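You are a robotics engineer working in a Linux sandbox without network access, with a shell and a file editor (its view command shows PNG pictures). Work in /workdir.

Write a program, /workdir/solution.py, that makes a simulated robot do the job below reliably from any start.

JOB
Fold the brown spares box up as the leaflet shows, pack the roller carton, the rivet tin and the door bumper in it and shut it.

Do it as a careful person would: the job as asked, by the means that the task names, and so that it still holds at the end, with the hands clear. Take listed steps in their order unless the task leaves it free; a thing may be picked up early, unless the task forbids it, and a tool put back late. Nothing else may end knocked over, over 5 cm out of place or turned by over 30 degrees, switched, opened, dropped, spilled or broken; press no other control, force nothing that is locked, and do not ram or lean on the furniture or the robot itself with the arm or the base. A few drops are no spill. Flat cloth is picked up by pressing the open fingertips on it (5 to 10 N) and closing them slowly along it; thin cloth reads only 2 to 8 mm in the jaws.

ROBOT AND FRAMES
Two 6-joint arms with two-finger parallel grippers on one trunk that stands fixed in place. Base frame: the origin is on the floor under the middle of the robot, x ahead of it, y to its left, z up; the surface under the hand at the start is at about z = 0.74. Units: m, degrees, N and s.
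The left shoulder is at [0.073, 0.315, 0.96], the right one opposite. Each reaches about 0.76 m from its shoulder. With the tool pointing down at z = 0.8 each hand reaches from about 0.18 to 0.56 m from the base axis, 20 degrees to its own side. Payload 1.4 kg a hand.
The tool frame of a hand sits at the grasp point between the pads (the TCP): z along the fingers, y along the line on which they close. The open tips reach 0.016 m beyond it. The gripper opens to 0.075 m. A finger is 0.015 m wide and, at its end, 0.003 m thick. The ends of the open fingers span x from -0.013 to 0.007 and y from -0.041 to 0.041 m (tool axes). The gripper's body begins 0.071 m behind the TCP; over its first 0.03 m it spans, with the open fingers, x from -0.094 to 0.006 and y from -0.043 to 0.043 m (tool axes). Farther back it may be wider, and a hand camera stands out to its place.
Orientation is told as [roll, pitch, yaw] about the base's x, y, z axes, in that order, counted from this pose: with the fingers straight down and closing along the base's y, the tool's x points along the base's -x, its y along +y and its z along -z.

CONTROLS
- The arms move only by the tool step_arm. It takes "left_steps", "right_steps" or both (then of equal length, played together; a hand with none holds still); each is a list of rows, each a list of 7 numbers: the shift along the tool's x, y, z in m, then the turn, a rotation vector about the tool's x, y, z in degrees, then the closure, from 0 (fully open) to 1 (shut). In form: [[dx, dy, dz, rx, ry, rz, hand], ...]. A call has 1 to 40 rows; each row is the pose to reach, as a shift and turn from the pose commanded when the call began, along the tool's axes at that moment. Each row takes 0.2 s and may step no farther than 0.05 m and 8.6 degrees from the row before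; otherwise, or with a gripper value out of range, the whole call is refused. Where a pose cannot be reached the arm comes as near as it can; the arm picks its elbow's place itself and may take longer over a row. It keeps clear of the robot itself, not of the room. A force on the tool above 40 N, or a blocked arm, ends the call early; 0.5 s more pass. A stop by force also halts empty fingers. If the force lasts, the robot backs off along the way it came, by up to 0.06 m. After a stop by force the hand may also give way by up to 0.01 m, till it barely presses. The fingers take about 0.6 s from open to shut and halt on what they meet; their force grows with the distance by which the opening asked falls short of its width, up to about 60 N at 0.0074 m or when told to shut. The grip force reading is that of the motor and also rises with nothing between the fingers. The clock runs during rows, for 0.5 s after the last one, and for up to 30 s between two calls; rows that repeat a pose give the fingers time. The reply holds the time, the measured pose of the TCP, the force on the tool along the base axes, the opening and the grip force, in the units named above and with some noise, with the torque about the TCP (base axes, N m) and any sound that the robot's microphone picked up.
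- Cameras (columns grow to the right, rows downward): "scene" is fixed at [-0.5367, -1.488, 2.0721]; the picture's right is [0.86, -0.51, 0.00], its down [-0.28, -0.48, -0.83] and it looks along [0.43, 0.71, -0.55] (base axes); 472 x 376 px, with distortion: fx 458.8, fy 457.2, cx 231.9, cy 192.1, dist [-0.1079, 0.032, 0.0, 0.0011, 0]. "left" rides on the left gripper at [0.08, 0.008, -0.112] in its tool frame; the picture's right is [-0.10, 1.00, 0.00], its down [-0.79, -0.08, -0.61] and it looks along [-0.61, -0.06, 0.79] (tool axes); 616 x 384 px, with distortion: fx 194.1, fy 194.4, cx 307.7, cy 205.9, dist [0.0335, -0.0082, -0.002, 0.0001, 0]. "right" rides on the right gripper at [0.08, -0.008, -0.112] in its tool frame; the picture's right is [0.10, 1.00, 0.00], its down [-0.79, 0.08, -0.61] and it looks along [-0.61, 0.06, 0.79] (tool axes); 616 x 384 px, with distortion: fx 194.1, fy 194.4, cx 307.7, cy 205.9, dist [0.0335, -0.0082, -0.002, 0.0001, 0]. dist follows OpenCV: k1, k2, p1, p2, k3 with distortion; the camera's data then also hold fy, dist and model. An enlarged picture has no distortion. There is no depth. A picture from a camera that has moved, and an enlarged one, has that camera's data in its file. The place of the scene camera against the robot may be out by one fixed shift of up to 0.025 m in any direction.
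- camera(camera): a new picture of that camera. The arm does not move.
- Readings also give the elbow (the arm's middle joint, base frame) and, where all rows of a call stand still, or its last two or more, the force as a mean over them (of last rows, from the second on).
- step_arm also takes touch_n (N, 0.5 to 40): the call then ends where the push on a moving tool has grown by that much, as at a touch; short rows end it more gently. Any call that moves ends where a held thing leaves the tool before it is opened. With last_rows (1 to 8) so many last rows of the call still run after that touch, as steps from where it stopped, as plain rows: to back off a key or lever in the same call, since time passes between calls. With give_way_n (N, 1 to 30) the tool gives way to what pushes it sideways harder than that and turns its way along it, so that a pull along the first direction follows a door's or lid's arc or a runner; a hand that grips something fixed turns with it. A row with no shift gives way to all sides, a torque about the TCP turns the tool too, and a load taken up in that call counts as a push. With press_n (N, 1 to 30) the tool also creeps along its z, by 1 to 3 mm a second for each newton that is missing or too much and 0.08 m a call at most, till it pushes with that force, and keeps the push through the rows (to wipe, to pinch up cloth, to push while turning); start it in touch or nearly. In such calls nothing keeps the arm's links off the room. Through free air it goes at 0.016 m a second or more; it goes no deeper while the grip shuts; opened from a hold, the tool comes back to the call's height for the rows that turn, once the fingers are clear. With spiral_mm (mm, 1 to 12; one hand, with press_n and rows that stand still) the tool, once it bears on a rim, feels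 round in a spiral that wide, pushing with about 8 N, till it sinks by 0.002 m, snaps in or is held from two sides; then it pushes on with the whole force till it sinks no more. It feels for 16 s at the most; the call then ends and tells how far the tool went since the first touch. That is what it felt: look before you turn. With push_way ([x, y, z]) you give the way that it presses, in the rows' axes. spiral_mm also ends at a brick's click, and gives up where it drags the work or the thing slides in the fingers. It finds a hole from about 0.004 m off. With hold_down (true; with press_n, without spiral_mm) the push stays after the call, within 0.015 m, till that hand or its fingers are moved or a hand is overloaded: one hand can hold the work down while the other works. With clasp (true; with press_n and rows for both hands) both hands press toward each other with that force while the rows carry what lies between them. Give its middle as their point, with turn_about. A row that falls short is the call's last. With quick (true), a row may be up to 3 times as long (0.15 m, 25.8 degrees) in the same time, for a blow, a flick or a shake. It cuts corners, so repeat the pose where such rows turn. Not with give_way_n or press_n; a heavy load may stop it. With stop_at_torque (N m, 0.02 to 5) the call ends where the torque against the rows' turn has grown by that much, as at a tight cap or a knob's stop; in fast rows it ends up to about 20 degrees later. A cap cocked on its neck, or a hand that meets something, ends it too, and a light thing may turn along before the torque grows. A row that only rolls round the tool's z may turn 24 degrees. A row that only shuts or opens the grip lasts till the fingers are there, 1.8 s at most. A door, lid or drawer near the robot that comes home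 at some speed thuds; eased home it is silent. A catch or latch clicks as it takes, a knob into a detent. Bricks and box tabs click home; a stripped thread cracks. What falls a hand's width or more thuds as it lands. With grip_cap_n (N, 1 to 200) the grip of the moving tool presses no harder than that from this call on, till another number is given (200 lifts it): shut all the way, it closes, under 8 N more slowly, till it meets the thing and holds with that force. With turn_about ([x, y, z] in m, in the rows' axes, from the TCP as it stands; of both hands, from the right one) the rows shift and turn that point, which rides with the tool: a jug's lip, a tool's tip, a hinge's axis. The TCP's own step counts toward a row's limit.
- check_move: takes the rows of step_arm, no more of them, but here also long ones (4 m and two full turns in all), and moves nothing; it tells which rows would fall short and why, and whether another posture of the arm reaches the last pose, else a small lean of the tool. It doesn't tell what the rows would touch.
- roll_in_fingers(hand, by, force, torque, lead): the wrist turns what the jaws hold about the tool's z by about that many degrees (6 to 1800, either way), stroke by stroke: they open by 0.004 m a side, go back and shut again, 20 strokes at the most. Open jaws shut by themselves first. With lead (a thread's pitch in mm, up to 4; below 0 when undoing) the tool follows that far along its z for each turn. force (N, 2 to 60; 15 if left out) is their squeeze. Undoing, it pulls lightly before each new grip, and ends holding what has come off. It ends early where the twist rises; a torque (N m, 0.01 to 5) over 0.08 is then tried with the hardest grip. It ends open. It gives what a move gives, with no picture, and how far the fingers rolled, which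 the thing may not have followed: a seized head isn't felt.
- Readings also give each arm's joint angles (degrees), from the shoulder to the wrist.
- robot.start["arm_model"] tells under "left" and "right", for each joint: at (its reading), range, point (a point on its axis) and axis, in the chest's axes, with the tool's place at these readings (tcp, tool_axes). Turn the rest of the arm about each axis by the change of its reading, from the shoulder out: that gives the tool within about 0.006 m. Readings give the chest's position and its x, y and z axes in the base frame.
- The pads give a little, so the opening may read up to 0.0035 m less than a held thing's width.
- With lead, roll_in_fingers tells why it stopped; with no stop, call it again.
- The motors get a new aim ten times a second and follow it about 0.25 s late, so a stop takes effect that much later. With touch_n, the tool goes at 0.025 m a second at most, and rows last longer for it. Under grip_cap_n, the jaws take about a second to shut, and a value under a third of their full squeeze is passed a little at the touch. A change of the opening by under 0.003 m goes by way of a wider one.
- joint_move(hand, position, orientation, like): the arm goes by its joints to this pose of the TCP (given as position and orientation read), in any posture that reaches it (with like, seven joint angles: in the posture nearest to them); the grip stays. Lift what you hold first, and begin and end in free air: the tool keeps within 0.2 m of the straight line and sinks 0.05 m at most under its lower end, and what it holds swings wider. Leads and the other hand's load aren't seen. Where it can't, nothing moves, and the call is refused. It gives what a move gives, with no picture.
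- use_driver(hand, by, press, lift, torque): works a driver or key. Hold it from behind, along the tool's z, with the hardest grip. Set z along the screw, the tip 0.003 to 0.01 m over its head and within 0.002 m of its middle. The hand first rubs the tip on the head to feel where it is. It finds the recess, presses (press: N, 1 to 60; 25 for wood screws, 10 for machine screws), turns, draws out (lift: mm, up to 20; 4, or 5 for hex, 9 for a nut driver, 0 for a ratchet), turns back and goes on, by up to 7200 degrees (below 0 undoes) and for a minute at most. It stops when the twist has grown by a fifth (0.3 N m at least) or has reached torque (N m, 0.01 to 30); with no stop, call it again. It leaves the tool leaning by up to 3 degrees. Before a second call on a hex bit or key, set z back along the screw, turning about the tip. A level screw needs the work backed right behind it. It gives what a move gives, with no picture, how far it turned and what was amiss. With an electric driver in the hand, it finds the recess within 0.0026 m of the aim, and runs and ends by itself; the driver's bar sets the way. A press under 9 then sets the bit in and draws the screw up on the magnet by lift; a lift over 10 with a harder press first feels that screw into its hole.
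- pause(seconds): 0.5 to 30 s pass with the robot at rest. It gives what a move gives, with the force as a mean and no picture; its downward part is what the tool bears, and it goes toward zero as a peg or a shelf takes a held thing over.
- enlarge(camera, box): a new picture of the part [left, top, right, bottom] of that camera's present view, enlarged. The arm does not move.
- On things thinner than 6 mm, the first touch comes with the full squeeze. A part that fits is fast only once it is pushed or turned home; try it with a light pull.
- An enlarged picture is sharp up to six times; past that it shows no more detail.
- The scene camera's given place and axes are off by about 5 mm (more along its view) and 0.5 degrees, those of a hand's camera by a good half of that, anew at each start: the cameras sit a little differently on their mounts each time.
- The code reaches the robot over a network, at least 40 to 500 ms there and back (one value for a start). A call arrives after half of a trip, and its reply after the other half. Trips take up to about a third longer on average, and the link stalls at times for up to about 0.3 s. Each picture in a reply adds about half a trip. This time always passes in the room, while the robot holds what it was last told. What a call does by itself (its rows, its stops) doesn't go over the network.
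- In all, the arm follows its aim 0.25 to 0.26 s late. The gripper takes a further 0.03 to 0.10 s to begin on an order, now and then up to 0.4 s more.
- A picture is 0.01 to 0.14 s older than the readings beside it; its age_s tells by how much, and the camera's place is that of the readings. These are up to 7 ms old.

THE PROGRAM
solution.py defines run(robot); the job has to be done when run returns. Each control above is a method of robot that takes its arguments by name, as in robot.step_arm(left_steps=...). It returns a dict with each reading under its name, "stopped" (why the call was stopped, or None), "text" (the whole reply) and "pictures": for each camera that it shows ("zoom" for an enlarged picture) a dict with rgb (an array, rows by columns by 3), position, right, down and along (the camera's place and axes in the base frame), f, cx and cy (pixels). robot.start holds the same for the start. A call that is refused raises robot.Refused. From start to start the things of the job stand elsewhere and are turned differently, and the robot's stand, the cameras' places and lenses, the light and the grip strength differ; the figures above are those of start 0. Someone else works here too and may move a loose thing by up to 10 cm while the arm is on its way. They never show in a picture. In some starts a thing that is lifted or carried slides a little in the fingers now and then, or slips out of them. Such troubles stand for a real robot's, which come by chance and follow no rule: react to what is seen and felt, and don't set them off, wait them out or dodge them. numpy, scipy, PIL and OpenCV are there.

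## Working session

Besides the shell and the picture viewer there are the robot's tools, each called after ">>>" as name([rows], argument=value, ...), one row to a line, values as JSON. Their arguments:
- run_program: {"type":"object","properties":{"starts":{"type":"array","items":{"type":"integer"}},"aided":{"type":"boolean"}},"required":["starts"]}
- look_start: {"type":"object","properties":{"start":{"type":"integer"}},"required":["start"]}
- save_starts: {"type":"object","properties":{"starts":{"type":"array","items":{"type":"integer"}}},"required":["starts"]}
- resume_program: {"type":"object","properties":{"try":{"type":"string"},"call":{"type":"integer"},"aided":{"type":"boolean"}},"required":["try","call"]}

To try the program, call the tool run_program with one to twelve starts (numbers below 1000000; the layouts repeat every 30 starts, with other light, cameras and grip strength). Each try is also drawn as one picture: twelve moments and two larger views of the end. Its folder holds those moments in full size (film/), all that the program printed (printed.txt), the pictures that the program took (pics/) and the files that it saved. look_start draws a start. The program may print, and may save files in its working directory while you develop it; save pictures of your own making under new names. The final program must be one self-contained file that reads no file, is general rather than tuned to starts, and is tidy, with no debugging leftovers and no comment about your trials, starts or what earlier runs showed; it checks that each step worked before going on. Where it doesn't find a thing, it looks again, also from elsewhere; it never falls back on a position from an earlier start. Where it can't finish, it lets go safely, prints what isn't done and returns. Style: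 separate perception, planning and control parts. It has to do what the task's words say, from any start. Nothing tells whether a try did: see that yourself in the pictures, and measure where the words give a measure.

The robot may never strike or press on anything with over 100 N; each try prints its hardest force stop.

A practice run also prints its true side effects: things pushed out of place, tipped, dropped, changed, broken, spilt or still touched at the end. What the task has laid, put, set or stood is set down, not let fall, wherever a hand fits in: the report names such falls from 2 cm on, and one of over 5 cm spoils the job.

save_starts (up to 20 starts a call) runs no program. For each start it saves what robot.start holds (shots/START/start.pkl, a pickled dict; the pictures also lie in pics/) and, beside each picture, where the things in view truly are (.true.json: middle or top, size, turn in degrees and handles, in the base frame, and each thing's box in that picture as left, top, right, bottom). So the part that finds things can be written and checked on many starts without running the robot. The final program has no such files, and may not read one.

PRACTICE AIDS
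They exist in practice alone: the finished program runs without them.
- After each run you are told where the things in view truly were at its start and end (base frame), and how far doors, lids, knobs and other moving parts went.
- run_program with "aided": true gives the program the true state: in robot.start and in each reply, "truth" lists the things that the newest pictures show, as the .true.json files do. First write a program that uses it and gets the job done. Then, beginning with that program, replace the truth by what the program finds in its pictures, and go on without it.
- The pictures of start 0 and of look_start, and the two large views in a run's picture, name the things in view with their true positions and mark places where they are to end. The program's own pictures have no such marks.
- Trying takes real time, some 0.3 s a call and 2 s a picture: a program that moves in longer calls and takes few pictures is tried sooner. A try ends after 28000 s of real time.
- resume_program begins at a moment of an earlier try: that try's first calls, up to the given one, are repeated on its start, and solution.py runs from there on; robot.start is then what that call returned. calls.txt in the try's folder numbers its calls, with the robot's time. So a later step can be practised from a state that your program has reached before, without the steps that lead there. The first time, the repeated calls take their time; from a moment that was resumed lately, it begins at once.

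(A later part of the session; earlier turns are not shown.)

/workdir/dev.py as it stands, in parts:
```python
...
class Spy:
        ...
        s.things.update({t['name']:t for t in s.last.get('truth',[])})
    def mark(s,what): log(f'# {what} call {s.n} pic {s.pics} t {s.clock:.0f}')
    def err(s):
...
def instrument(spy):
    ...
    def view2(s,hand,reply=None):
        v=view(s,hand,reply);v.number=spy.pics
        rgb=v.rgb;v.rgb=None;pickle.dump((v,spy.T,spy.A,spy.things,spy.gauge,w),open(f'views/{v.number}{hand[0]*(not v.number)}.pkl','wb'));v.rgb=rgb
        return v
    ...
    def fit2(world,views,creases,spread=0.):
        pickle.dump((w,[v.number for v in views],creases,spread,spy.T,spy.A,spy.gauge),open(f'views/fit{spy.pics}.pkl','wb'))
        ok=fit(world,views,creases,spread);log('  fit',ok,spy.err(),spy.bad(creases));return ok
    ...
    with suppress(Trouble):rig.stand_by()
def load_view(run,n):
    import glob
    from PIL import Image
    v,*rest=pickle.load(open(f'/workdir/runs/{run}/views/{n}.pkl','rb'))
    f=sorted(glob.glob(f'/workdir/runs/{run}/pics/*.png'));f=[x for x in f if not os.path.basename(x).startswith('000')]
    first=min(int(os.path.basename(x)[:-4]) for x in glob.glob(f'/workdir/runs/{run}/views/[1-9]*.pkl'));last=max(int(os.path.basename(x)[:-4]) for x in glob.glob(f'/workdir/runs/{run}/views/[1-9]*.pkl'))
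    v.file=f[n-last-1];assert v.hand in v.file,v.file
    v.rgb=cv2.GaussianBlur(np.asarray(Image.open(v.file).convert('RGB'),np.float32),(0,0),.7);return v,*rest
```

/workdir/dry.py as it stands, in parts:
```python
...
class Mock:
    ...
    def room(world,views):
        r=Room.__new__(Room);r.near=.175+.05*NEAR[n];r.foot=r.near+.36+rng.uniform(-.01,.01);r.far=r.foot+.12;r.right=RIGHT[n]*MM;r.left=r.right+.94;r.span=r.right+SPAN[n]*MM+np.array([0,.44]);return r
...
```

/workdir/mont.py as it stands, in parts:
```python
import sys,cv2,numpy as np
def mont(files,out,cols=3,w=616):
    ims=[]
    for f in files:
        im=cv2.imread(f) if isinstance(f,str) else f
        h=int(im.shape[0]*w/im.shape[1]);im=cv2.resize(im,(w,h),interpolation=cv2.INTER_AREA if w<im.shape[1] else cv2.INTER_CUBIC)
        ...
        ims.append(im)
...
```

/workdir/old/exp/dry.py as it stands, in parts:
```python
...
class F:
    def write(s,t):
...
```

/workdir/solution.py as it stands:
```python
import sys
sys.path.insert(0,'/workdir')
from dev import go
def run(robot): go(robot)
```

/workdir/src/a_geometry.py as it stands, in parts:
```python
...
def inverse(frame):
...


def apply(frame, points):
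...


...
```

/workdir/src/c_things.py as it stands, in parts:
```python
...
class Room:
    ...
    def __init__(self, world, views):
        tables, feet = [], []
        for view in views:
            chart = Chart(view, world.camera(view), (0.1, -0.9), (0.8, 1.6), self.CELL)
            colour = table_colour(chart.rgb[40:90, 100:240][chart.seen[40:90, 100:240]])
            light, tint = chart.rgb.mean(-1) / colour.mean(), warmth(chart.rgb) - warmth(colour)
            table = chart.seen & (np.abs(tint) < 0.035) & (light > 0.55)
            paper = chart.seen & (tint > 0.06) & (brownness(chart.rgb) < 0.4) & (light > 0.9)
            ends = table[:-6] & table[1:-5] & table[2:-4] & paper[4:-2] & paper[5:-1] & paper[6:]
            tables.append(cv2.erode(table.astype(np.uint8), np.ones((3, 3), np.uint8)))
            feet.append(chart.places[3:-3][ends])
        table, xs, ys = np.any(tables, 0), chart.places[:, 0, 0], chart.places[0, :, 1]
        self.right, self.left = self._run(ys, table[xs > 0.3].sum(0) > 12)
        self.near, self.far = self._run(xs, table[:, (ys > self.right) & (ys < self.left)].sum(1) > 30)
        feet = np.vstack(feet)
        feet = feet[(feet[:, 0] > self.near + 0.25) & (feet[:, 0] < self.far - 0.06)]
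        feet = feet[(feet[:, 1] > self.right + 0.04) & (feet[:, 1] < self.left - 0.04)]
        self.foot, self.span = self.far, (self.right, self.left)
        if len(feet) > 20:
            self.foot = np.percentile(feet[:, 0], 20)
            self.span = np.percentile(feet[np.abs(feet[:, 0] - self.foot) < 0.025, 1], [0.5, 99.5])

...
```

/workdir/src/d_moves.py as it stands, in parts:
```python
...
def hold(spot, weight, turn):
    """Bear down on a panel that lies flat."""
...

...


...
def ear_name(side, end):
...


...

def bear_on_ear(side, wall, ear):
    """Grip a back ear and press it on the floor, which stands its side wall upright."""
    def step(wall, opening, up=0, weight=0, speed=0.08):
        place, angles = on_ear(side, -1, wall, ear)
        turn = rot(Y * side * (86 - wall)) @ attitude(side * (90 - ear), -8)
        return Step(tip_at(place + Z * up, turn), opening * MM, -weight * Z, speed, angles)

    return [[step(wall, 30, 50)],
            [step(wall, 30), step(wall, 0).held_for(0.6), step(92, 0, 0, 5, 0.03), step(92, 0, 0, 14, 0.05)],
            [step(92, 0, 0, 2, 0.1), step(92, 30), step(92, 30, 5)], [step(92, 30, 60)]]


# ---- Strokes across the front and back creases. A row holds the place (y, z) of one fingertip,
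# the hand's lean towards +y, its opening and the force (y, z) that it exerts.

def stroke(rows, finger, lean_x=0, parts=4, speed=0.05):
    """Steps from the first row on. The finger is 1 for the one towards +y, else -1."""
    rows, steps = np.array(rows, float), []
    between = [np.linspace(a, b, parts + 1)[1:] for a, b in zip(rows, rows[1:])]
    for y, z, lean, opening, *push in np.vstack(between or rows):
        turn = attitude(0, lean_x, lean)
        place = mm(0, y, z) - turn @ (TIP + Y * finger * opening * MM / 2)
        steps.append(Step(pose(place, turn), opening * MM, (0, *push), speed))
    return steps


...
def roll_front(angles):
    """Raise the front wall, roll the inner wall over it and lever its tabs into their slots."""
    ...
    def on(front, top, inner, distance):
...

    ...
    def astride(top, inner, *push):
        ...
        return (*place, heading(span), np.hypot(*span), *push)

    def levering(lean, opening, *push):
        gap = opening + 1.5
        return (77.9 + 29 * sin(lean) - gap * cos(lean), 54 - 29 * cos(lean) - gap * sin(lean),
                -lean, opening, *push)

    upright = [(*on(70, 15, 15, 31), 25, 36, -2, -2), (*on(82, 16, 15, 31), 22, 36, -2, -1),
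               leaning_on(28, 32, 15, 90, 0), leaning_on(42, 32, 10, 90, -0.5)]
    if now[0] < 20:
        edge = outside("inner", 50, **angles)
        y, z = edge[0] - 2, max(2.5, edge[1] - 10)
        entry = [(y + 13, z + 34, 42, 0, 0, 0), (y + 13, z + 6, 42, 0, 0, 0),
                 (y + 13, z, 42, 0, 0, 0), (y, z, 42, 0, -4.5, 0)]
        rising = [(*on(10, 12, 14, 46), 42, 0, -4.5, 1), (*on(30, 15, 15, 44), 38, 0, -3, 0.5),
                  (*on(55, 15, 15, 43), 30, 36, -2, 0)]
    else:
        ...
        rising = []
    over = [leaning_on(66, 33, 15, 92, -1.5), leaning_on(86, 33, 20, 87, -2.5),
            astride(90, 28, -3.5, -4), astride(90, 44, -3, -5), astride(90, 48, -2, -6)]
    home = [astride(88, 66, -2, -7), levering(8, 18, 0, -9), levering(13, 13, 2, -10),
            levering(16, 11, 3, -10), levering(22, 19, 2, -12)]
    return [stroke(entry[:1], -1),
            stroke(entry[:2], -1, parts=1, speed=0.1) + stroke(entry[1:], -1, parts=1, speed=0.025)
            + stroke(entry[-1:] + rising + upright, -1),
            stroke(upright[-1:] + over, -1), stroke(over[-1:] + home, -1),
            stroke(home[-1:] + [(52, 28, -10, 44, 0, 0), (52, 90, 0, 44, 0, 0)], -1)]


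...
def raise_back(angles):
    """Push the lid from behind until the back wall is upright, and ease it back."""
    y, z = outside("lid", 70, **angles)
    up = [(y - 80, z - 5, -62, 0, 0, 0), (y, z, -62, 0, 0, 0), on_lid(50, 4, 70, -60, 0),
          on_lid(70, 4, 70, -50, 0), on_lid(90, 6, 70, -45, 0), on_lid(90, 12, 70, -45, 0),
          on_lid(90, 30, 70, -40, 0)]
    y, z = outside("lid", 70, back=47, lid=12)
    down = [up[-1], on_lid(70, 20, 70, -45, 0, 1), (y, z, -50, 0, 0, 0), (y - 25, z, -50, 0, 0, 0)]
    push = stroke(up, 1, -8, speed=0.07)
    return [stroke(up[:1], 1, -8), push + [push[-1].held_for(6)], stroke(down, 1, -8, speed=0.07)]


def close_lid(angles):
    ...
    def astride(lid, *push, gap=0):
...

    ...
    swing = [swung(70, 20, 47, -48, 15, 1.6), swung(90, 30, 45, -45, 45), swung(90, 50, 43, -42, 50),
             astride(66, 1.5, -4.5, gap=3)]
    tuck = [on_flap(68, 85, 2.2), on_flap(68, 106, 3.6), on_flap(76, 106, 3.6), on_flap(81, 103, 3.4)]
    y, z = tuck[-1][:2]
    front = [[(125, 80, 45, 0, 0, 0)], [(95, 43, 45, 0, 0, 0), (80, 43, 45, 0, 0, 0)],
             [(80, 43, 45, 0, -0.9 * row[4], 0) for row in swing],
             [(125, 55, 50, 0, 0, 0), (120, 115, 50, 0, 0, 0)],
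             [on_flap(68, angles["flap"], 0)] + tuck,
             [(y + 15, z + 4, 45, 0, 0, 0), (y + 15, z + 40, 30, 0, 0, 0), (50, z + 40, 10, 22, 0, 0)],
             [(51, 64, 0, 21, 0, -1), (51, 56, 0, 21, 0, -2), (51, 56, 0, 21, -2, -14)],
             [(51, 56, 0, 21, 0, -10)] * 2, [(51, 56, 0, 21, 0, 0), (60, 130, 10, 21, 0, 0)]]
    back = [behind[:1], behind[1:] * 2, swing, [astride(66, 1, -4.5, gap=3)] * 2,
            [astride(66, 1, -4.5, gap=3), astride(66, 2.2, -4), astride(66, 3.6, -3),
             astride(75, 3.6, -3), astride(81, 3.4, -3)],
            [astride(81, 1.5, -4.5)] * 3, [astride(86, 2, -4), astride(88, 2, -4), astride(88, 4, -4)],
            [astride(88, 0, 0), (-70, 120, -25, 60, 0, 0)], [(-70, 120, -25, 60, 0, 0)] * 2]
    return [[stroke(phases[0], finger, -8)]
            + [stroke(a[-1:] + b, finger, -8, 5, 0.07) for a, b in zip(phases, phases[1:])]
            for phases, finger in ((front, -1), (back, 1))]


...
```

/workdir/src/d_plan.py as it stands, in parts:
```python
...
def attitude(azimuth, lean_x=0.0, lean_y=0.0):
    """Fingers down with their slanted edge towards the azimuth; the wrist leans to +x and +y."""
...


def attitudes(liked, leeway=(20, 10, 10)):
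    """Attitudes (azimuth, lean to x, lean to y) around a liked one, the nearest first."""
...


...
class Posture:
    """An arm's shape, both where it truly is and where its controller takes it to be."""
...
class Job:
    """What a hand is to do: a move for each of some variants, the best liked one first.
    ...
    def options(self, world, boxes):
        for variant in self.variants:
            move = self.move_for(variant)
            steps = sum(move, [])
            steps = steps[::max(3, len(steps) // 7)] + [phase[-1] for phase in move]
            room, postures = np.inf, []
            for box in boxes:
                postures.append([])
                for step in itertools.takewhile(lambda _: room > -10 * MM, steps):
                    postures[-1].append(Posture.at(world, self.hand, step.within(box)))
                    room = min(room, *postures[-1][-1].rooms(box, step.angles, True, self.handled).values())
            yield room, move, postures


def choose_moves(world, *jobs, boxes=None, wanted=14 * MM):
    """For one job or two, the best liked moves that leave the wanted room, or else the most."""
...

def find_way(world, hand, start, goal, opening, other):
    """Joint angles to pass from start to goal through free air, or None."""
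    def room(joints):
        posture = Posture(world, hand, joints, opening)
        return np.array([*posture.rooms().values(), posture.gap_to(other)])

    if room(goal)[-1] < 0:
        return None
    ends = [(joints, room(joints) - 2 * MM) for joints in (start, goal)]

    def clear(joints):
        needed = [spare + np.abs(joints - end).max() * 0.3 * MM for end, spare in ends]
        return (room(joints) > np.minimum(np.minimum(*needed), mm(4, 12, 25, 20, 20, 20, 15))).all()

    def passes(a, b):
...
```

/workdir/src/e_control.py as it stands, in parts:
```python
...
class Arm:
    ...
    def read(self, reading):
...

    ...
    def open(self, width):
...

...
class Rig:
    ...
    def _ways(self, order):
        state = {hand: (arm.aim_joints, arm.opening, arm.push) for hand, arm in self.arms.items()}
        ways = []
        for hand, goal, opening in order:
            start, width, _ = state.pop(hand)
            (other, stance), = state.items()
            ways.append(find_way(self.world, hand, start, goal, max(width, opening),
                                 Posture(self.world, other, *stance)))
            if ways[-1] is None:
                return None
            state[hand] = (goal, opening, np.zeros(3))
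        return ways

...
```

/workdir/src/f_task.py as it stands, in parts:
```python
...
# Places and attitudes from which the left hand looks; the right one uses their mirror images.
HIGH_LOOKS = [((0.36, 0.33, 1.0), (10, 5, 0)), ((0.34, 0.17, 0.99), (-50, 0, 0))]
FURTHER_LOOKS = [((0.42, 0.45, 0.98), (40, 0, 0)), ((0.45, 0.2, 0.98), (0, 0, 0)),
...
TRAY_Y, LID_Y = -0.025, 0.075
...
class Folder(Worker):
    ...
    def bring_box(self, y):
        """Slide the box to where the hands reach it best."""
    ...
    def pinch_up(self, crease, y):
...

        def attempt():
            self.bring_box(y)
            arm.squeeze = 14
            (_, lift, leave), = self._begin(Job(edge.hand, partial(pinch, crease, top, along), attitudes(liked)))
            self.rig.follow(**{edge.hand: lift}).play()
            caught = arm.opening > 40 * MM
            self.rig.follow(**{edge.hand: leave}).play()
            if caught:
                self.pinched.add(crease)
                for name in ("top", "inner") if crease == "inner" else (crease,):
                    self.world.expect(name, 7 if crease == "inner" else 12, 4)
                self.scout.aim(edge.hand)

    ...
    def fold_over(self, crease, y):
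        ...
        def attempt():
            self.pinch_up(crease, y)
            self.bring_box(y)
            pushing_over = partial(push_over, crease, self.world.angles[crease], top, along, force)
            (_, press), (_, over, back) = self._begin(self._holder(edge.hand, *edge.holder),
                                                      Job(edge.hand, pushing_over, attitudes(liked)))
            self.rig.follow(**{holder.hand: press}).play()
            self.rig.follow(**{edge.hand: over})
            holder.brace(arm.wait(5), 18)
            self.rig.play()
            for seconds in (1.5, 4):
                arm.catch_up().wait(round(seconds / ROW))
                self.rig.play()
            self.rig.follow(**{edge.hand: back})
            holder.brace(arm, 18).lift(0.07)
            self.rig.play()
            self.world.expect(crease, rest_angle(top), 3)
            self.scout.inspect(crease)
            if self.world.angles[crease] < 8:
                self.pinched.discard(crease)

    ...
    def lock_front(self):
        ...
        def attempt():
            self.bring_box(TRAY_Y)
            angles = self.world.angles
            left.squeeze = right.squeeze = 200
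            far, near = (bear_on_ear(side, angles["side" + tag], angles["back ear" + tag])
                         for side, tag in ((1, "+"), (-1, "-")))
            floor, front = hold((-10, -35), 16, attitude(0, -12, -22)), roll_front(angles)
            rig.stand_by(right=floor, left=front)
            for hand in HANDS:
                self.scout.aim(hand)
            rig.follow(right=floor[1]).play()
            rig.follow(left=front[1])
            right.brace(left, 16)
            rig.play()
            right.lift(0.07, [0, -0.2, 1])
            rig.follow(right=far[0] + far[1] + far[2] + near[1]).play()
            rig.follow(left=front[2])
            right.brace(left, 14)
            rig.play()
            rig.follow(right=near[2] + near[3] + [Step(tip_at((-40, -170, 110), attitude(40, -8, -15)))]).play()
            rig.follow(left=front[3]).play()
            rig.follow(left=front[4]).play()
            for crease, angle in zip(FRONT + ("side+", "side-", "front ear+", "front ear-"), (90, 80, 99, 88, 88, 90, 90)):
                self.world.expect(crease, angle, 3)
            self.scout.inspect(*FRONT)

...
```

>>> run_program(starts=[24,14], aided=true)

```text
start 24: the program ran to its end; ended at 387 s after 176 calls; force stops 0; side effects: none; picture: runs/058_start24/film.png
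truly, at the start (base frame, m): brown spares box middle [0.443, 0.001, 0.741], turned -176.0 degrees; roller carton middle [0.434, 0.289, 0.751], turned -118.0 degrees; brown spares box inside top [0.443, 0.0, 0.743], turned -176.0 degrees; rivet tin middle [0.554, 0.323, 0.75], turned -109.0 degrees; door bumper middle [0.408, -0.417, 0.75], turned 85.0 degrees; brown spares box right front ear middle [0.319, 0.096, 0.741], turned to -0.0 degrees (shut 90.0, open 0.0); brown spares box wall top middle [0.435, 0.134, 0.741], turned to -0.0 degrees (shut 90.0, open 0.0); brown spares box inner wall middle [0.433, 0.164, 0.741], turned to -0.0 degrees (shut 90.0, open 0.0); brown spares box front wall middle [0.437, 0.104, 0.741], turned to -0.0 degrees (shut 90.0, open 0.0); brown spares box right side middle [0.325, -0.006, 0.741], turned to 0.0 degrees (shut 90.0, open 0.0); brown spares box right back ear middle [0.332, -0.109, 0.741], turned to 0.0 degrees (shut 90.0, open 0.0); brown spares box right lid wing middle [0.35, -0.21, 0.741], turned to 0.0 degrees (shut 90.0, open 0.0); brown spares box back wall middle [0.45, -0.102, 0.741], turned to -0.0 degrees (shut 90.0, open 0.0); brown spares box left front ear middle [0.554, 0.111, 0.741], turned to -0.0 degrees (shut 90.0, open 0.0); brown spares box lid middle [0.457, -0.2, 0.741], turned to 0.0 degrees (shut 90.0, open 0.0); brown spares box left side middle [0.561, 0.009, 0.741], turned to 0.0 degrees (shut 90.0, open 0.0)
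truly, at the end (base frame, m): brown spares box middle [0.443, 0.001, 0.741], turned -176.0 degrees; roller carton middle [0.434, 0.289, 0.751], turned -118.0 degrees; brown spares box inside top [0.443, 0.0, 0.743], turned -176.0 degrees; rivet tin middle [0.554, 0.323, 0.75], turned -109.0 degrees; door bumper middle [0.408, -0.417, 0.75], turned 85.0 degrees; brown spares box right lid wing middle [0.35, -0.21, 0.741], turned to 0.0 degrees (shut 90.0, open 0.0); brown spares box lid flap middle [0.463, -0.293, 0.741], turned to 0.0 degrees (shut 90.0, open 0.0); brown spares box lid middle [0.457, -0.2, 0.741], turned to 0.0 degrees (shut 90.0, open 0.0); brown spares box inner wall middle [0.433, 0.164, 0.741], turned to -0.0 degrees (shut 90.0, open 0.0); brown spares box right back ear middle [0.332, -0.109, 0.741], turned to 0.0 degrees (shut 90.0, open 0.0); brown spares box wall top middle [0.435, 0.134, 0.741], turned to -0.0 degrees (shut 90.0, open 0.0); brown spares box right front ear middle [0.319, 0.096, 0.741], turned to -0.0 degrees (shut 90.0, open 0.0); brown spares box front wall middle [0.437, 0.104, 0.741], turned to -0.0 degrees (shut 90.0, open 0.0); brown spares box back wall middle [0.45, -0.102, 0.741], turned to -0.0 degrees (shut 90.0, open 0.0); brown spares box left lid wing middle [0.564, -0.196, 0.741], turned to 0.0 degrees (shut 90.0, open 0.0); brown spares box left front ear middle [0.554, 0.111, 0.741], turned to -0.0 degrees (shut 90.0, open 0.0)
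truly, parts that move: brown spares box right front ear turns from 90 (shut) to 0 (open) degrees: -0 at the start, -0 to -0 on the way, -0 at the end; brown spares box wall top turns from 90 (shut) to 0 (open) degrees: -0 at the start, -0 to -0 on the way, -0 at the end; brown spares box inner wall turns from 90 (shut) to 0 (open) degrees: -0 at the start, -0 to -0 on the way, -0 at the end; brown spares box front wall turns from 90 (shut) to 0 (open) degrees: -0 at the start, -0 to -0 on the way, -0 at the end; brown spares box right side turns from 90 (shut) to 0 (open) degrees: 0 at the start, 0 to 0 on the way, 0 at the end; brown spares box right back ear turns from 90 (shut) to 0 (open) degrees: 0 at the start, 0 to 0 on the way, 0 at the end; brown spares box right lid wing turns from 90 (shut) to 0 (open) degrees: 0 at the start, 0 to 0 on the way, 0 at the end; brown spares box back wall turns from 90 (shut) to 0 (open) degrees: -0 at the start, -0 to -0 on the way, -0 at the end
moving the roller carton aside: it is not in sight
moving the roller carton aside: it is not in sight
moving the roller carton aside: it is not in sight
moving the roller carton aside: it is not in sight
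moving the roller carton aside: it is not in sight
moving the roller carton aside: it is not in sight
moving the roller carton aside: it is not in sight
STOPPED at 1 clear room for folding moving the roller carton aside did not work

start 14: the program ran to its end; ended at 358 s after 184 calls; force stops 0; side effects: none; picture: runs/058_start14/film.png
truly, at the start (base frame, m): brown spares box middle [0.346, -0.064, 0.741], turned -168.0 degrees; roller carton middle [0.268, 0.272, 0.751], turned -161.0 degrees; brown spares box inside top [0.347, -0.065, 0.743], turned -168.0 degrees; rivet tin middle [0.545, 0.264, 0.75], turned -122.0 degrees; door bumper middle [0.304, -0.447, 0.75], turned -24.0 degrees; brown spares box back wall middle [0.367, -0.165, 0.741], turned to -0.0 degrees (shut 90.0, open 0.0); brown spares box lid middle [0.387, -0.261, 0.741], turned to 0.0 degrees (shut 90.0, open 0.0); brown spares box right back ear middle [0.252, -0.188, 0.741], turned to 0.0 degrees (shut 90.0, open 0.0); brown spares box left back ear middle [0.483, -0.14, 0.741], turned to 0.0 degrees (shut 90.0, open 0.0); brown spares box right lid wing middle [0.283, -0.286, 0.741], turned to 0.0 degrees (shut 90.0, open 0.0); brown spares box left lid wing middle [0.493, -0.242, 0.741], turned to 0.0 degrees (shut 90.0, open 0.0); brown spares box right side middle [0.231, -0.087, 0.741], turned to 0.0 degrees (shut 90.0, open 0.0); brown spares box left side middle [0.462, -0.04, 0.741], turned to 0.0 degrees (shut 90.0, open 0.0); leaflet middle [0.605, -0.095, 0.885], turned -91.0 degrees; brown spares box inner wall middle [0.314, 0.096, 0.741], turned to -0.0 degrees (shut 90.0, open 0.0); brown spares box wall top middle [0.32, 0.067, 0.741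], turned to -0.0 degrees (shut 90.0, open 0.0)
truly, at the end (base frame, m): brown spares box middle [0.346, -0.064, 0.741], turned -168.0 degrees; roller carton middle [0.268, 0.272, 0.751], turned -161.0 degrees; brown spares box inside top [0.347, -0.065, 0.743], turned -168.0 degrees; rivet tin middle [0.545, 0.264, 0.75], turned -122.0 degrees; door bumper middle [0.304, -0.447, 0.75], turned -24.0 degrees; brown spares box right lid wing middle [0.283, -0.286, 0.741], turned to 0.0 degrees (shut 90.0, open 0.0); brown spares box lid middle [0.387, -0.261, 0.741], turned to 0.0 degrees (shut 90.0, open 0.0); brown spares box lid flap middle [0.406, -0.352, 0.741], turned to 0.0 degrees (shut 90.0, open 0.0); brown spares box right back ear middle [0.252, -0.188, 0.741], turned to 0.0 degrees (shut 90.0, open 0.0); brown spares box back wall middle [0.367, -0.165, 0.741], turned to -0.0 degrees (shut 90.0, open 0.0); brown spares box left lid wing middle [0.493, -0.242, 0.741], turned to 0.0 degrees (shut 90.0, open 0.0); brown spares box inner wall middle [0.314, 0.096, 0.741], turned to -0.0 degrees (shut 90.0, open 0.0); brown spares box left back ear middle [0.483, -0.14, 0.741], turned to 0.0 degrees (shut 90.0, open 0.0); brown spares box wall top middle [0.32, 0.067, 0.741], turned to -0.0 degrees (shut 90.0, open 0.0); brown spares box right side middle [0.231, -0.087, 0.741], turned to 0.0 degrees (shut 90.0, open 0.0); brown spares box front wall middle [0.326, 0.038, 0.741], turned to -0.0 degrees (shut 90.0, open 0.0)
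truly, parts that move: brown spares box back wall turns from 90 (shut) to 0 (open) degrees: -0 at the start, -0 to -0 on the way, -0 at the end; brown spares box lid turns from 90 (shut) to 0 (open) degrees: 0 at the start, 0 to 0 on the way, 0 at the end; brown spares box right back ear turns from 90 (shut) to 0 (open) degrees: 0 at the start, 0 to 0 on the way, 0 at the end; brown spares box left back ear turns from 90 (shut) to 0 (open) degrees: 0 at the start, 0 to 0 on the way, 0 at the end; brown spares box right lid wing turns from 90 (shut) to 0 (open) degrees: 0 at the start, 0 to 0 on the way, 0 at the end; brown spares box left lid wing turns from 90 (shut) to 0 (open) degrees: 0 at the start, 0 to 0 on the way, 0 at the end; brown spares box right side turns from 90 (shut) to 0 (open) degrees: 0 at the start, 0 to 0 on the way, 0 at the end; brown spares box left side turns from 90 (shut) to 0 (open) degrees: 0 at the start, 0 to 0 on the way, 0 at the end
moving the door bumper aside: it is not in sight
moving the door bumper aside: it is not in sight
moving the door bumper aside: it is not in sight
moving the door bumper aside: it is not in sight
moving the door bumper aside: it is not in sight
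moving the door bumper aside: it is not in sight
moving the door bumper aside: it is not in sight
STOPPED at 1 clear room for folding moving the door bumper aside did not work
```

```bash
cd /workdir; head -48 runs/058_start24/log.txt | tr '\n' ';' | tr -s ' '; echo; grep -E "room|gauge|^##" runs/058_start14/log.txt; ls runs/058_start24/pics | head -12 | tr '\n' ' '; cut -c1-250 /tmp/dry.txt | uniq | head -40
```

```text
## s0 call 0 cpu 1; pic 2 r 0.95/260 d -18 14 -1; pic 0 l 0.93/294 d 14 -2 -3; pic 4 r 0.98/275 d -2 -1 1; pic 1 l 0.95/244 d -2 -3 2; pic 0 r 0.92/269 d -1 1 -1; pic 3 l 0.97/231 d 0 1 0; rivet tin 550 323 ov 0.90 sh 0.90 err -4 0 0 z 0.75; pic 5 l 0.93/273 d 0 1 0; pic 6 r 0.93/276 d 0 -1 0; pic 10 r 0.97/274 d 0 0 1; pic 9 l 0.97/233 d 0 -1 0; pic 8 r 0.96/275 d -2 0 -1; pic 7 l 0.96/233 d -1 0 1; fit True box 443 1 4 err -1 2 0.3 ; rivet tin 551 322 ov 0.90 sh 0.90 err -3 -1 0 z 0.75;room 460 780 780 130 435 130 435;gauge [-0.8 1.8 -0. ] [-0. 0. 0.3];## s1 call 34 cpu 17;# moving the roller carton aside call 34 pic 16 t 69;!! moving the roller carton aside: it is not in sight; pic 20 r 0.97/274 d 2 -3 0; pic 19 l 0.97/234 d -1 0 0; pic 18 r 0.96/279 d -1 0 0; pic 17 l 0.92/229 d -1 0 0; fit True box 443 1 4 err 0 0 -0.0 ; rivet tin 553 320 ov 0.90 sh 0.90 err -1 -3 0 z 0.75;# moving the roller carton aside call 54 pic 26 t 112;!! moving the roller carton aside: it is not in sight; pic 30 r 0.97/274 d 1 0 0; pic 29 l 0.99/232 d 0 0 0; pic 28 r 0.96/277 d -1 0 0; pic 27 l 0.90/230 d 0 0 0; fit True box 443 1 4 err 0 -1 -0.0 ; rivet tin 552 319 ov 0.90 sh 0.90 err -2 -4 0 z 0.75;# moving the roller carton aside call 74 pic 36 t 156;!! moving the roller carton aside: it is not in sight; pic 40 r 0.99/274 d 2 0 0; pic 39 l 0.97/233 d -1 0 0; pic 38 r 0.94/277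 d -1 0 0; pic 37 l 0.93/230 d -1 0 0; fit True box 443 1 4 err 0 -1 -0.0 ; rivet tin 552 320 ov 0.91 sh 0.91 err -2 -3 0 z 0.75;# moving the roller carton aside call 94 pic 46 t 201;!! moving the roller carton aside: it is not in sight; pic 50 r 0.96/274 d 1 -1 0; pic 49 l 0.99/233 d 0 -1 0; pic 48 r 0.96/276 d -1 0 0;
## s0 call 0 cpu 1
room 175 670 535 65 375 105 139
gauge [-13.6  -8.3  -0. ] [ 0.  -0.  -0.9]
## s1 call 42 cpu 20
!! STOPPED at 1 clear room for folding moving the door bumper aside did not work
000_left.json 000_left.png 000_right.json 000_right.png 000_scene.json 000_scene.png 003_left.json 003_left.png 004_right.json 004_right.png 009_left.json 009_left.png 0 cpu 27 s 574 calls 179 pics 102 {} {' the wing-:arms': 8}
1 cpu 31 s 561 calls 176 pics 102 {} {'g the flap:arms': 13}
2 cpu 41 s 586 calls 187 pics 106 {} {'g the flap:arms': 13}
3 cpu 37 s 557 calls 178 pics 102 {} {'front wall:arms': 10, 'g the flap:arms': 12, 'ng the lid:arms': 14}
4 cpu 29 s 579 calls 183 pics 104 {} {'g the flap:arms': 10}
5 cpu 26 s 558 calls 176 pics 102 {} {' the wing-:arms': 10, 'g the flap:arms': 13}
6 cpu 25 s 575 calls 180 pics 102 {} {' the side-:plat l': 15}
7 cpu 24 s 570 calls 181 pics 104 {} {}
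8 cpu 25 s 581 calls 184 pics 106 {} {}
9 cpu 21 s 555 calls 176 pics 102 {} {}
10 cpu 38 s 567 calls 179 pics 102 {} {}
11 cpu 59 s 593 calls 185 pics 106 {} {'front wall:arms': 10, 'ng the box:arms': 13, 'ng the lid:arms': 13}
12 cpu 52 s 566 calls 180 pics 104 {} {}
13 cpu 51 s 555 calls 180 pics 102 {} {' the side-:plat l': 9, 'front wall:arms': 4, 'g the flap:arms': 14, 'ng the lid:arms': -10}
14 cpu 48 s 556 calls 176 pics 102 {} {' the side-:plat l': 4, 'front wall:arms': 6, 'ng the lid:arms': 12}
15 cpu 32 s 565 calls 179 pics 102 {} {}
16 cpu 39 s 566 calls 181 pics 104 {} {'front wall:arms': 13}
17 cpu 38 s 586 calls 184 pics 106 {} {' the wing-:arms': 12}
18 cpu 35 s 578 calls 180 pics 104 {} {' the wing-:arms': 9}
19 cpu 39 s 563 calls 182 pics 104 {} {}
20 cpu 38 s 589 calls 183 pics 104 {} {'ng the box:arms': 11, 'g the flap:arms': 13}
```

```bash
cd /workdir && python mont.py /tmp/m.png 2 616 runs/058_start14/pics/00[349]_*.png runs/058_start14/pics/010_*.png; ls runs/058_start14/pics/*.png | head -24 | xargs -n1 basename | tr '\n' ' '
```

```text
000_left.png 000_right.png 000_scene.png 003_left.png 004_right.png 008_left.png 009_right.png 013_left.png 016_left.png 018_left.png 021_left.png 025_right.png 027_right.png 031_left.png 032_right.png 036_left.png 037_right.png 041_left.png 042_right.png 046_left.png 047_right.png 051_left.png 052_right.png 056_left.png [ WARN:0@0.041] global loadsave.cpp:275 findDecoder imread_('runs/058_start14/pics/010_*.png'): can't open/read file: check file path/integrity
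Traceback (most recent call last):
  File "/workdir/mont.py", line 14, in <module>
    mont(sys.argv[4:],sys.argv[1],int(sys.argv[2]),int(sys.argv[3]))
    ~~~~^^^^^^^^^^^^^^^^^^^^^^^^^^^^^^^^^^^^^^^^^^^^^^^^^^^^^^^^^^^^
  File "/workdir/mont.py", line 6, in mont
    h=int(im.shape[0]*w/im.shape[1]);im=cv2.resize(im,(w,h),interpolation=cv2.INTER_AREA if w<im.shape[1] else cv2.INTER_CUBIC)
          ^^^^^^^^
AttributeError: 'NoneType' object has no attribute 'shape'
```

View /tmp/m.png

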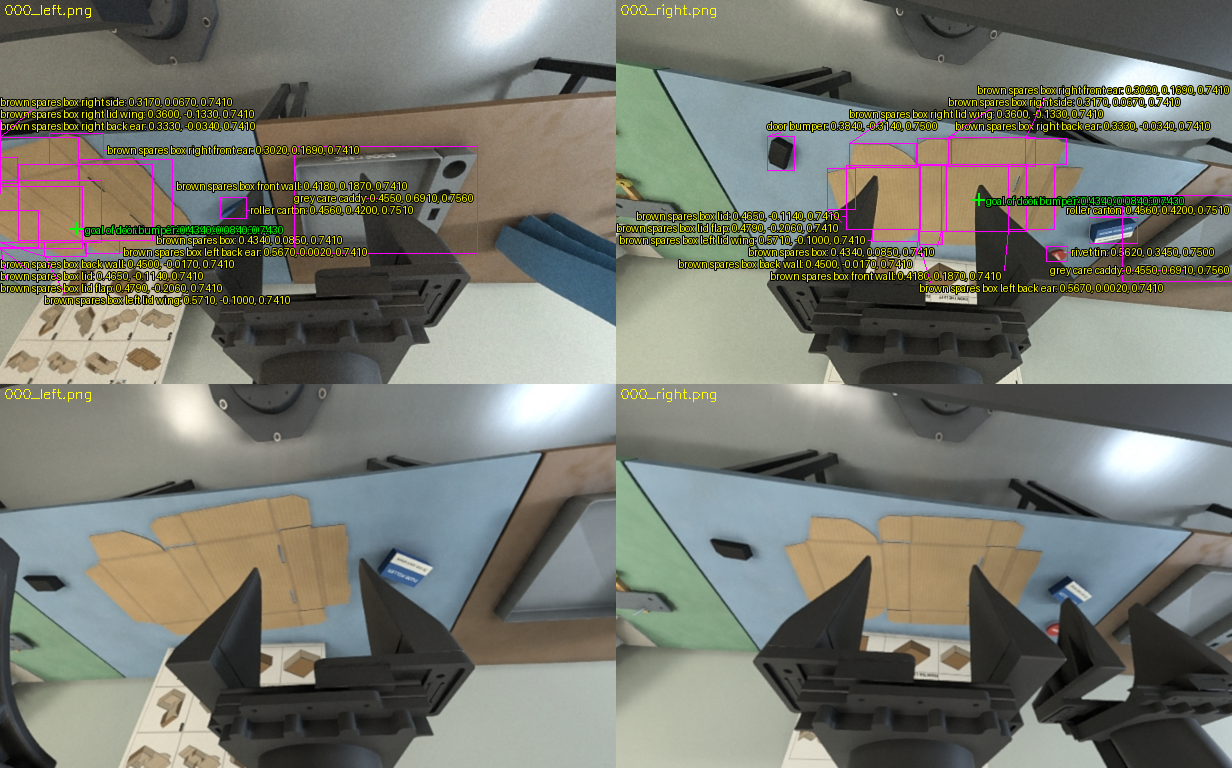

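```bash
cd /workdir && python - <<'E'
p='dev.py';s=open(p).read()
s=s.replace("v.number=spy.pics","v.number=spy.n").replace("views/fit{spy.pics}.pkl","views/fit{spy.n}.pkl").replace(" pic {s.pics} t"," t")
a=s.index("def load_view")
s=s[:a]+'''def load_view(run,n):
    from PIL import Image
    v,*rest=pickle.load(open(f'/workdir/runs/{run}/views/{n}.pkl','rb'))
    v.file=f'/workdir/runs/{run}/pics/{v.number:03d}_{v.hand}.png'
    v.rgb=cv2.GaussianBlur(np.asarray(Image.open(v.file).convert('RGB'),np.float32),(0,0),.7);return v,*rest
'''
open(p,'w').write(s)
E
python mont.py /tmp/m.png 2 616 runs/058_start14/pics/00[3489]_*.png; tail -9 /tmp/dry.txt | cut -c1-200
```

```text
12 cpu 52 s 566 calls 180 pics 104 {} {}
13 cpu 51 s 555 calls 180 pics 102 {} {' the side-:plat l': 9, 'front wall:arms': 4, 'g the flap:arms': 14, 'ng the lid:arms': -10}
14 cpu 48 s 556 calls 176 pics 102 {} {' the side-:plat l': 4, 'front wall:arms': 6, 'ng the lid:arms': 12}
15 cpu 32 s 565 calls 179 pics 102 {} {}
16 cpu 39 s 566 calls 181 pics 104 {} {'front wall:arms': 13}
17 cpu 38 s 586 calls 184 pics 106 {} {' the wing-:arms': 12}
18 cpu 35 s 578 calls 180 pics 104 {} {' the wing-:arms': 9}
19 cpu 39 s 563 calls 182 pics 104 {} {}
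20 cpu 38 s 589 calls 183 pics 104 {} {'ng the box:arms': 11, 'g the flap:arms': 13}
```

View /tmp/m.png

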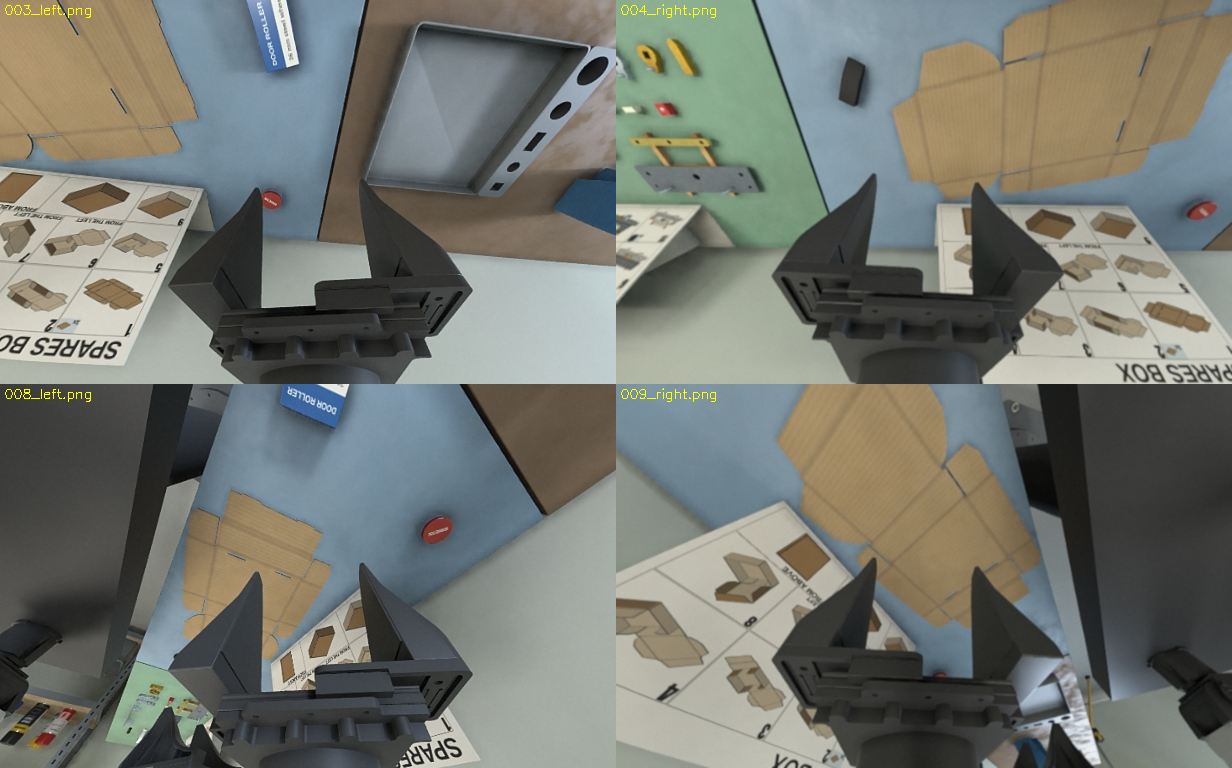

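```bash
cd /workdir && pgrep -f dry.py; pkill -f dry.py; python - <<'E'
p='src/c_things.py';s=open(p).read()
s=s.replace('''        table, xs, ys = np.any(tables, 0), chart.places[:, 0, 0], chart.places[0, :, 1]
''','''        under_box = (np.abs(apply(inverse(world.box), chart.places) + 65 * MM * Y) < mm(150, 270, 9)).all(-1)
        table, xs, ys = np.any(tables, 0) | under_box, chart.places[:, 0, 0], chart.places[0, :, 1]
''')
s=s.replace("table[:, (ys > self.right) & (ys < self.left)].sum(1) > 30)","(table & ~under_box)[:, (ys > self.right) & (ys < self.left)].sum(1) > 20)")
open(p,'w').write(s)
p='src/f_task.py';s=open(p).read()
s=s.replace("((0.36, 0.33, 1.0), (10, 5, 0))","((0.31, 0.33, 1.0), (10, 12, 0))")
s=s.replace("Job(edge.hand, pushing_over, attitudes(liked)))","Job(edge.hand, pushing_over, attitudes(liked, (20, 16, 10))))")
open(p,'w').write(s)
p='src/d_plan.py';s=open(p).read()
s=s.replace("steps[::max(3, len(steps) // 7)]","steps[::max(2, len(steps) // 12)]")
open(p,'w').write(s)
p='src/d_moves.py';s=open(p).read()
s=s.replace('''def stroke(rows, finger, lean_x=0, parts=4, speed=0.05):
    """Steps from the first row on. The finger is 1 for the one towards +y, else -1."""
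    rows, steps = np.array(rows, float), []
    between = [np.linspace(a, b, parts + 1)[1:] for a, b in zip(rows, rows[1:])]
    for y, z, lean, opening, *push in np.vstack(between or rows):
''','''def stroke(rows, finger, leans_x=(0, 0), parts=4, speed=0.05):
    """Steps from the first row on. The finger is 1 for the one towards +y, else -1."""
    rows, steps = np.vstack([np.linspace(a, b, parts + 1)[1:] for a, b in zip(rows, rows[1:])] or rows), []
    for lean_x, (y, z, lean, opening, *push) in zip(np.linspace(*leans_x, len(rows)), rows):
''')
s=s.replace("stroke(upright[-1:] + over, -1), stroke(over[-1:] + home, -1),","stroke(upright[-1:] + over, -1, (0, 8)), stroke(over[-1:] + home, -1, (8, -5)),")
s=s.replace("(52, 90, 0, 44, 0, 0)], -1)]","(52, 90, 0, 44, 0, 0)], -1, (-5, -5))]")
s=s.replace("1, -8, speed","1, (-8, -8), speed").replace("stroke(up[:1], 1, -8)","stroke(up[:1], 1, (-8, -8))").replace("finger, -8","finger, (-8, -8)")
s=s.replace('''(50, z + 40, 10, 22, 0, 0)],
             [(51, 64, 0, 21, 0, -1), (51, 56, 0, 21, 0, -2), (51, 56, 0, 21, -2, -14)],
             [(51, 56, 0, 21, 0, -10)] * 2, [(51, 56, 0, 21, 0, 0), (60, 130, 10, 21, 0, 0)]]''','''(45, z + 40, 25, 0, 0, 0)],
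             [(47, 64, 25, 0, 0, -1), (48, 56, 25, 0, 0, -2), (48, 55, 25, 0, -1, -5)],
             [(48, 55, 25, 0, 0, -5)] * 2, [(48, 57, 25, 0, 0, 0), (60, 130, 25, 0, 0, 0)]]''')
s=s.replace("astride(88, 4, -4)","astride(88, 3.5, -4)")
open(p,'w').write(s)
E
(timeout 500 python dry.py 13 21 0 > /tmp/a.txt 2>&1 &  timeout 500 python dry.py 14 -v > /tmp/b.txt 2>&1; wait); cat /tmp/a.txt /tmp/b.txt | cut -c1-200
```

```text
6127
13 cpu 52 s 556 calls 180 pics 102 {} {'front wall:arms': 4, 'g the flap:arms': 14}
21 cpu 31 s 584 calls 182 pics 104 {} {}
0 cpu 32 s 575 calls 179 pics 102 {} {' the wing-:arms': 8}
start room 16 cpu 5 t 38
   right door bumper 304 -447 -> 350 0 tilt 0.0
   left door bumper 350 0 -> 420 295 tilt 0.0
moving the door bumper aside room 51 cpu 6 t 73
lifting the edge of the inner room 23 cpu 1 t 102
lifting the edge of the side- room 17 cpu 2 t 115
lifting the edge of the side+ room 21 cpu 0 t 130
folding the side+ room 10 cpu 9 t 152
folding the side- room 6 cpu 7 t 177
folding the back ear+ room 16 cpu 3 t 201
folding the back ear- room 14 cpu 5 t 221
folding the front ear+ room 22 cpu 1 t 243
folding the front ear- room 21 cpu 1 t 263
locking the front wall room 21 cpu 1 t 298
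lifting the edge of the wing+ room 28 cpu 1 t 328
lifting the edge of the wing- room 15 cpu 0 t 338
lifting the edge of the flap room 43 cpu 0 t 351
folding the wing+ room 16 cpu 3 t 375
folding the wing- room 21 cpu 4 t 401
folding the flap room 31 cpu 0 t 422
raising the back wall room 31 cpu 1 t 464
   left roller carton 268 272 -> 322 91 tilt 15.0
packing the roller carton room 5 cpu 1 t 479
   left rivet tin 545 264 -> 398 93 tilt 0.0
packing the rivet tin room 21 cpu 5 t 496
   left door bumper 420 295 -> 352 40 tilt 0.0
packing the door bumper room 9 cpu 2 t 516
shutting the lid room 9 cpu 1 t 553
14 cpu 59 s 556 calls 175 pics 102 {} {'start:joint l': 13, ' the side-:plat l': 13, 'front wall:arms': 6}
```

```bash
cd /workdir && (timeout 500 python dry.py 13 -w > /tmp/a.txt 2>&1 &  timeout 500 python dry.py 0 -w > /tmp/b.txt 2>&1; wait); cat /tmp/a.txt /tmp/b.txt | cut -c1-200 | awk 'NR%2==1' | head -30
```

```text
95 8 arms 14 ['-14 39 43', '46 -57 92']
95 22 arms 4 ['-14 39 43', '52 -69 34']
13 cpu 51 s 556 calls 180 pics 102 {} {'front wall:arms': 4, 'g the flap:arms': 14}
0 cpu 31 s 575 calls 179 pics 102 {} {' the wing-:arms': 8}
```

```bash
cd /workdir && cat /tmp/b.txt | cut -c1-150; sed -i 's/attitude(side \* (90 - ear), -8)/attitude(side * (90 - ear), side * 8)/; s/leaning_on(42, 32, 10, 90, -0.5)/leaning_on(42, 32, 13, 90, -0.5)/' src/d_moves.py;  (N=12 timeout 500 python dry.py 13 14 3 -w > /tmp/a.txt 2>&1 &  N=17 timeout 500 python dry.py 0 -v > /tmp/b.txt 2>&1; wait); cat /tmp/a.txt; tail -3 /tmp/b.txt
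```

```text
126 24 arms 8 ['31 -148 70', '118 -227 96']
0 cpu 31 s 575 calls 179 pics 102 {} {' the wing-:arms': 8}
locking the front wall: the right arm cannot reach that far
locking the front wall: the right arm cannot reach that far
locking the front wall: the right arm cannot reach that far
locking the front wall: the right arm cannot reach that far
  STOPPED lock the front wall locking the front wall did not work
13 cpu 41 s 360 calls 126 pics 81 {'g the front wall': 4} {}
17 6 joint l 13 ['18 384 248', '-65 17 35']
62 0 plat l 14 ['-198 34 24', '-4 -92 -67']
62 2 plat l 13 ['-199 34 6', '-4 -92 -67']
14 cpu 27 s 302 calls 100 pics 61 {} {'start:joint l': 13, ' the side-:plat l': 13}
3 cpu 20 s 305 calls 100 pics 61 {} {}
locking the front wall: the right arm cannot reach that far
  STOPPED lock the front wall locking the front wall did not work
0 cpu 31 s 368 calls 125 pics 81 {'g the front wall': 4} {'front wall:joint r': 13}
```

```bash
cd /workdir && python - <<'E'
p='src/d_plan.py';s=open(p).read()
s=s.replace('''def find_way(world, hand, start, goal, opening, other):
    """Joint angles to pass from start to goal through free air, or None."""''','''def find_way(world, hand, start, goal, opening, other, apart):
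    """Joint angles that lead through free air to a goal so far apart from the other arm, or None."""''')
s=s.replace("if room(goal)[-1] < 0:","if room(goal)[-1] < apart:")
open(p,'w').write(s)
p='src/e_control.py';s=open(p).read()
s=s.replace('''                                 Posture(self.world, other, *stance)))''','''                                 Posture(self.world, other, *stance), -4 * MM if last else 12 * MM))''')
s=s.replace('''            (other, stance), = state.items()
''','''            (other, stance), = state.items()
            last = len(ways) == len(order) - 1
''')
open(p,'w').write(s)
p='src/d_moves.py';s=open(p).read()
s=s.replace("def bear_on_ear(side, wall, ear):","def bear_on_ear(side, wall, ear, lean_x):").replace("attitude(side * (90 - ear), side * 8)","attitude(side * (90 - ear), lean_x)")
s=s.replace("opening * MM, (0, *push), speed))","opening * MM, (0, *push), speed, FLAT))")
s=s.replace('''and the force (y, z) that it exerts.

''','''and the force (y, z) that it exerts. Strokes run
# along the panels, so their clearances are reckoned as if the box were flat.

FLAT = dict.fromkeys(CREASES, 0.0)


''')
open(p,'w').write(s)
p='src/f_task.py';s=open(p).read()
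s=s.replace('''            far, near = (bear_on_ear(side, angles["side" + tag], angles["back ear" + tag])
                         for side, tag in ((1, "+"), (-1, "-")))
            floor, front = hold((-10, -35), 16, attitude(0, -12, -22)), roll_front(angles)
''','''            floor, front = hold((-10, -35), 16, attitude(0, -12, -22)), roll_front(self.world.angles)
            far, near = bearing(1, front[1][-1:]), bearing(-1, front[2])
''')
s=s.replace('''        def attempt():
            self.bring_box(TRAY_Y)
            angles = self.world.angles
            left.squeeze''','''        def bearing(side, meanwhile):
            ear, angles = ear_name(side, -1), self.world.angles
            move_for = partial(bear_on_ear, side, angles[PANELS[ear].parent], angles[ear])
            return choose_moves(self.world, Job("right", move_for, (-8, -4, -12, 0, -16, 4, 8)),
                                Job("left", list, [[meanwhile]]))[0]

        def attempt():
            self.bring_box(TRAY_Y)
            left.squeeze''')
open(p,'w').write(s)
E
(N=12 timeout 500 python dry.py 13 14  -w > /tmp/a.txt 2>&1 &  timeout 500 python dry.py 0 -w > /tmp/b.txt 2>&1; wait); cat /tmp/a.txt; tail -3 /tmp/b.txt
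```

```text
13 cpu 35 s 303 calls 102 pics 61 {} {}
17 6 joint l 13 ['18 384 248', '-65 17 35']
62 0 plat l 14 ['-198 34 24', '-4 -92 -67']
62 2 plat l 13 ['-199 34 6', '-4 -92 -67']
93 30 arms 15 ['-26 63 48', '25 -62 22']
14 cpu 31 s 301 calls 100 pics 61 {} {'start:joint l': 13, ' the side-:plat l': 13, 'front wall:arms': 15}
0 cpu 36 s 573 calls 180 pics 102 {} {}
```

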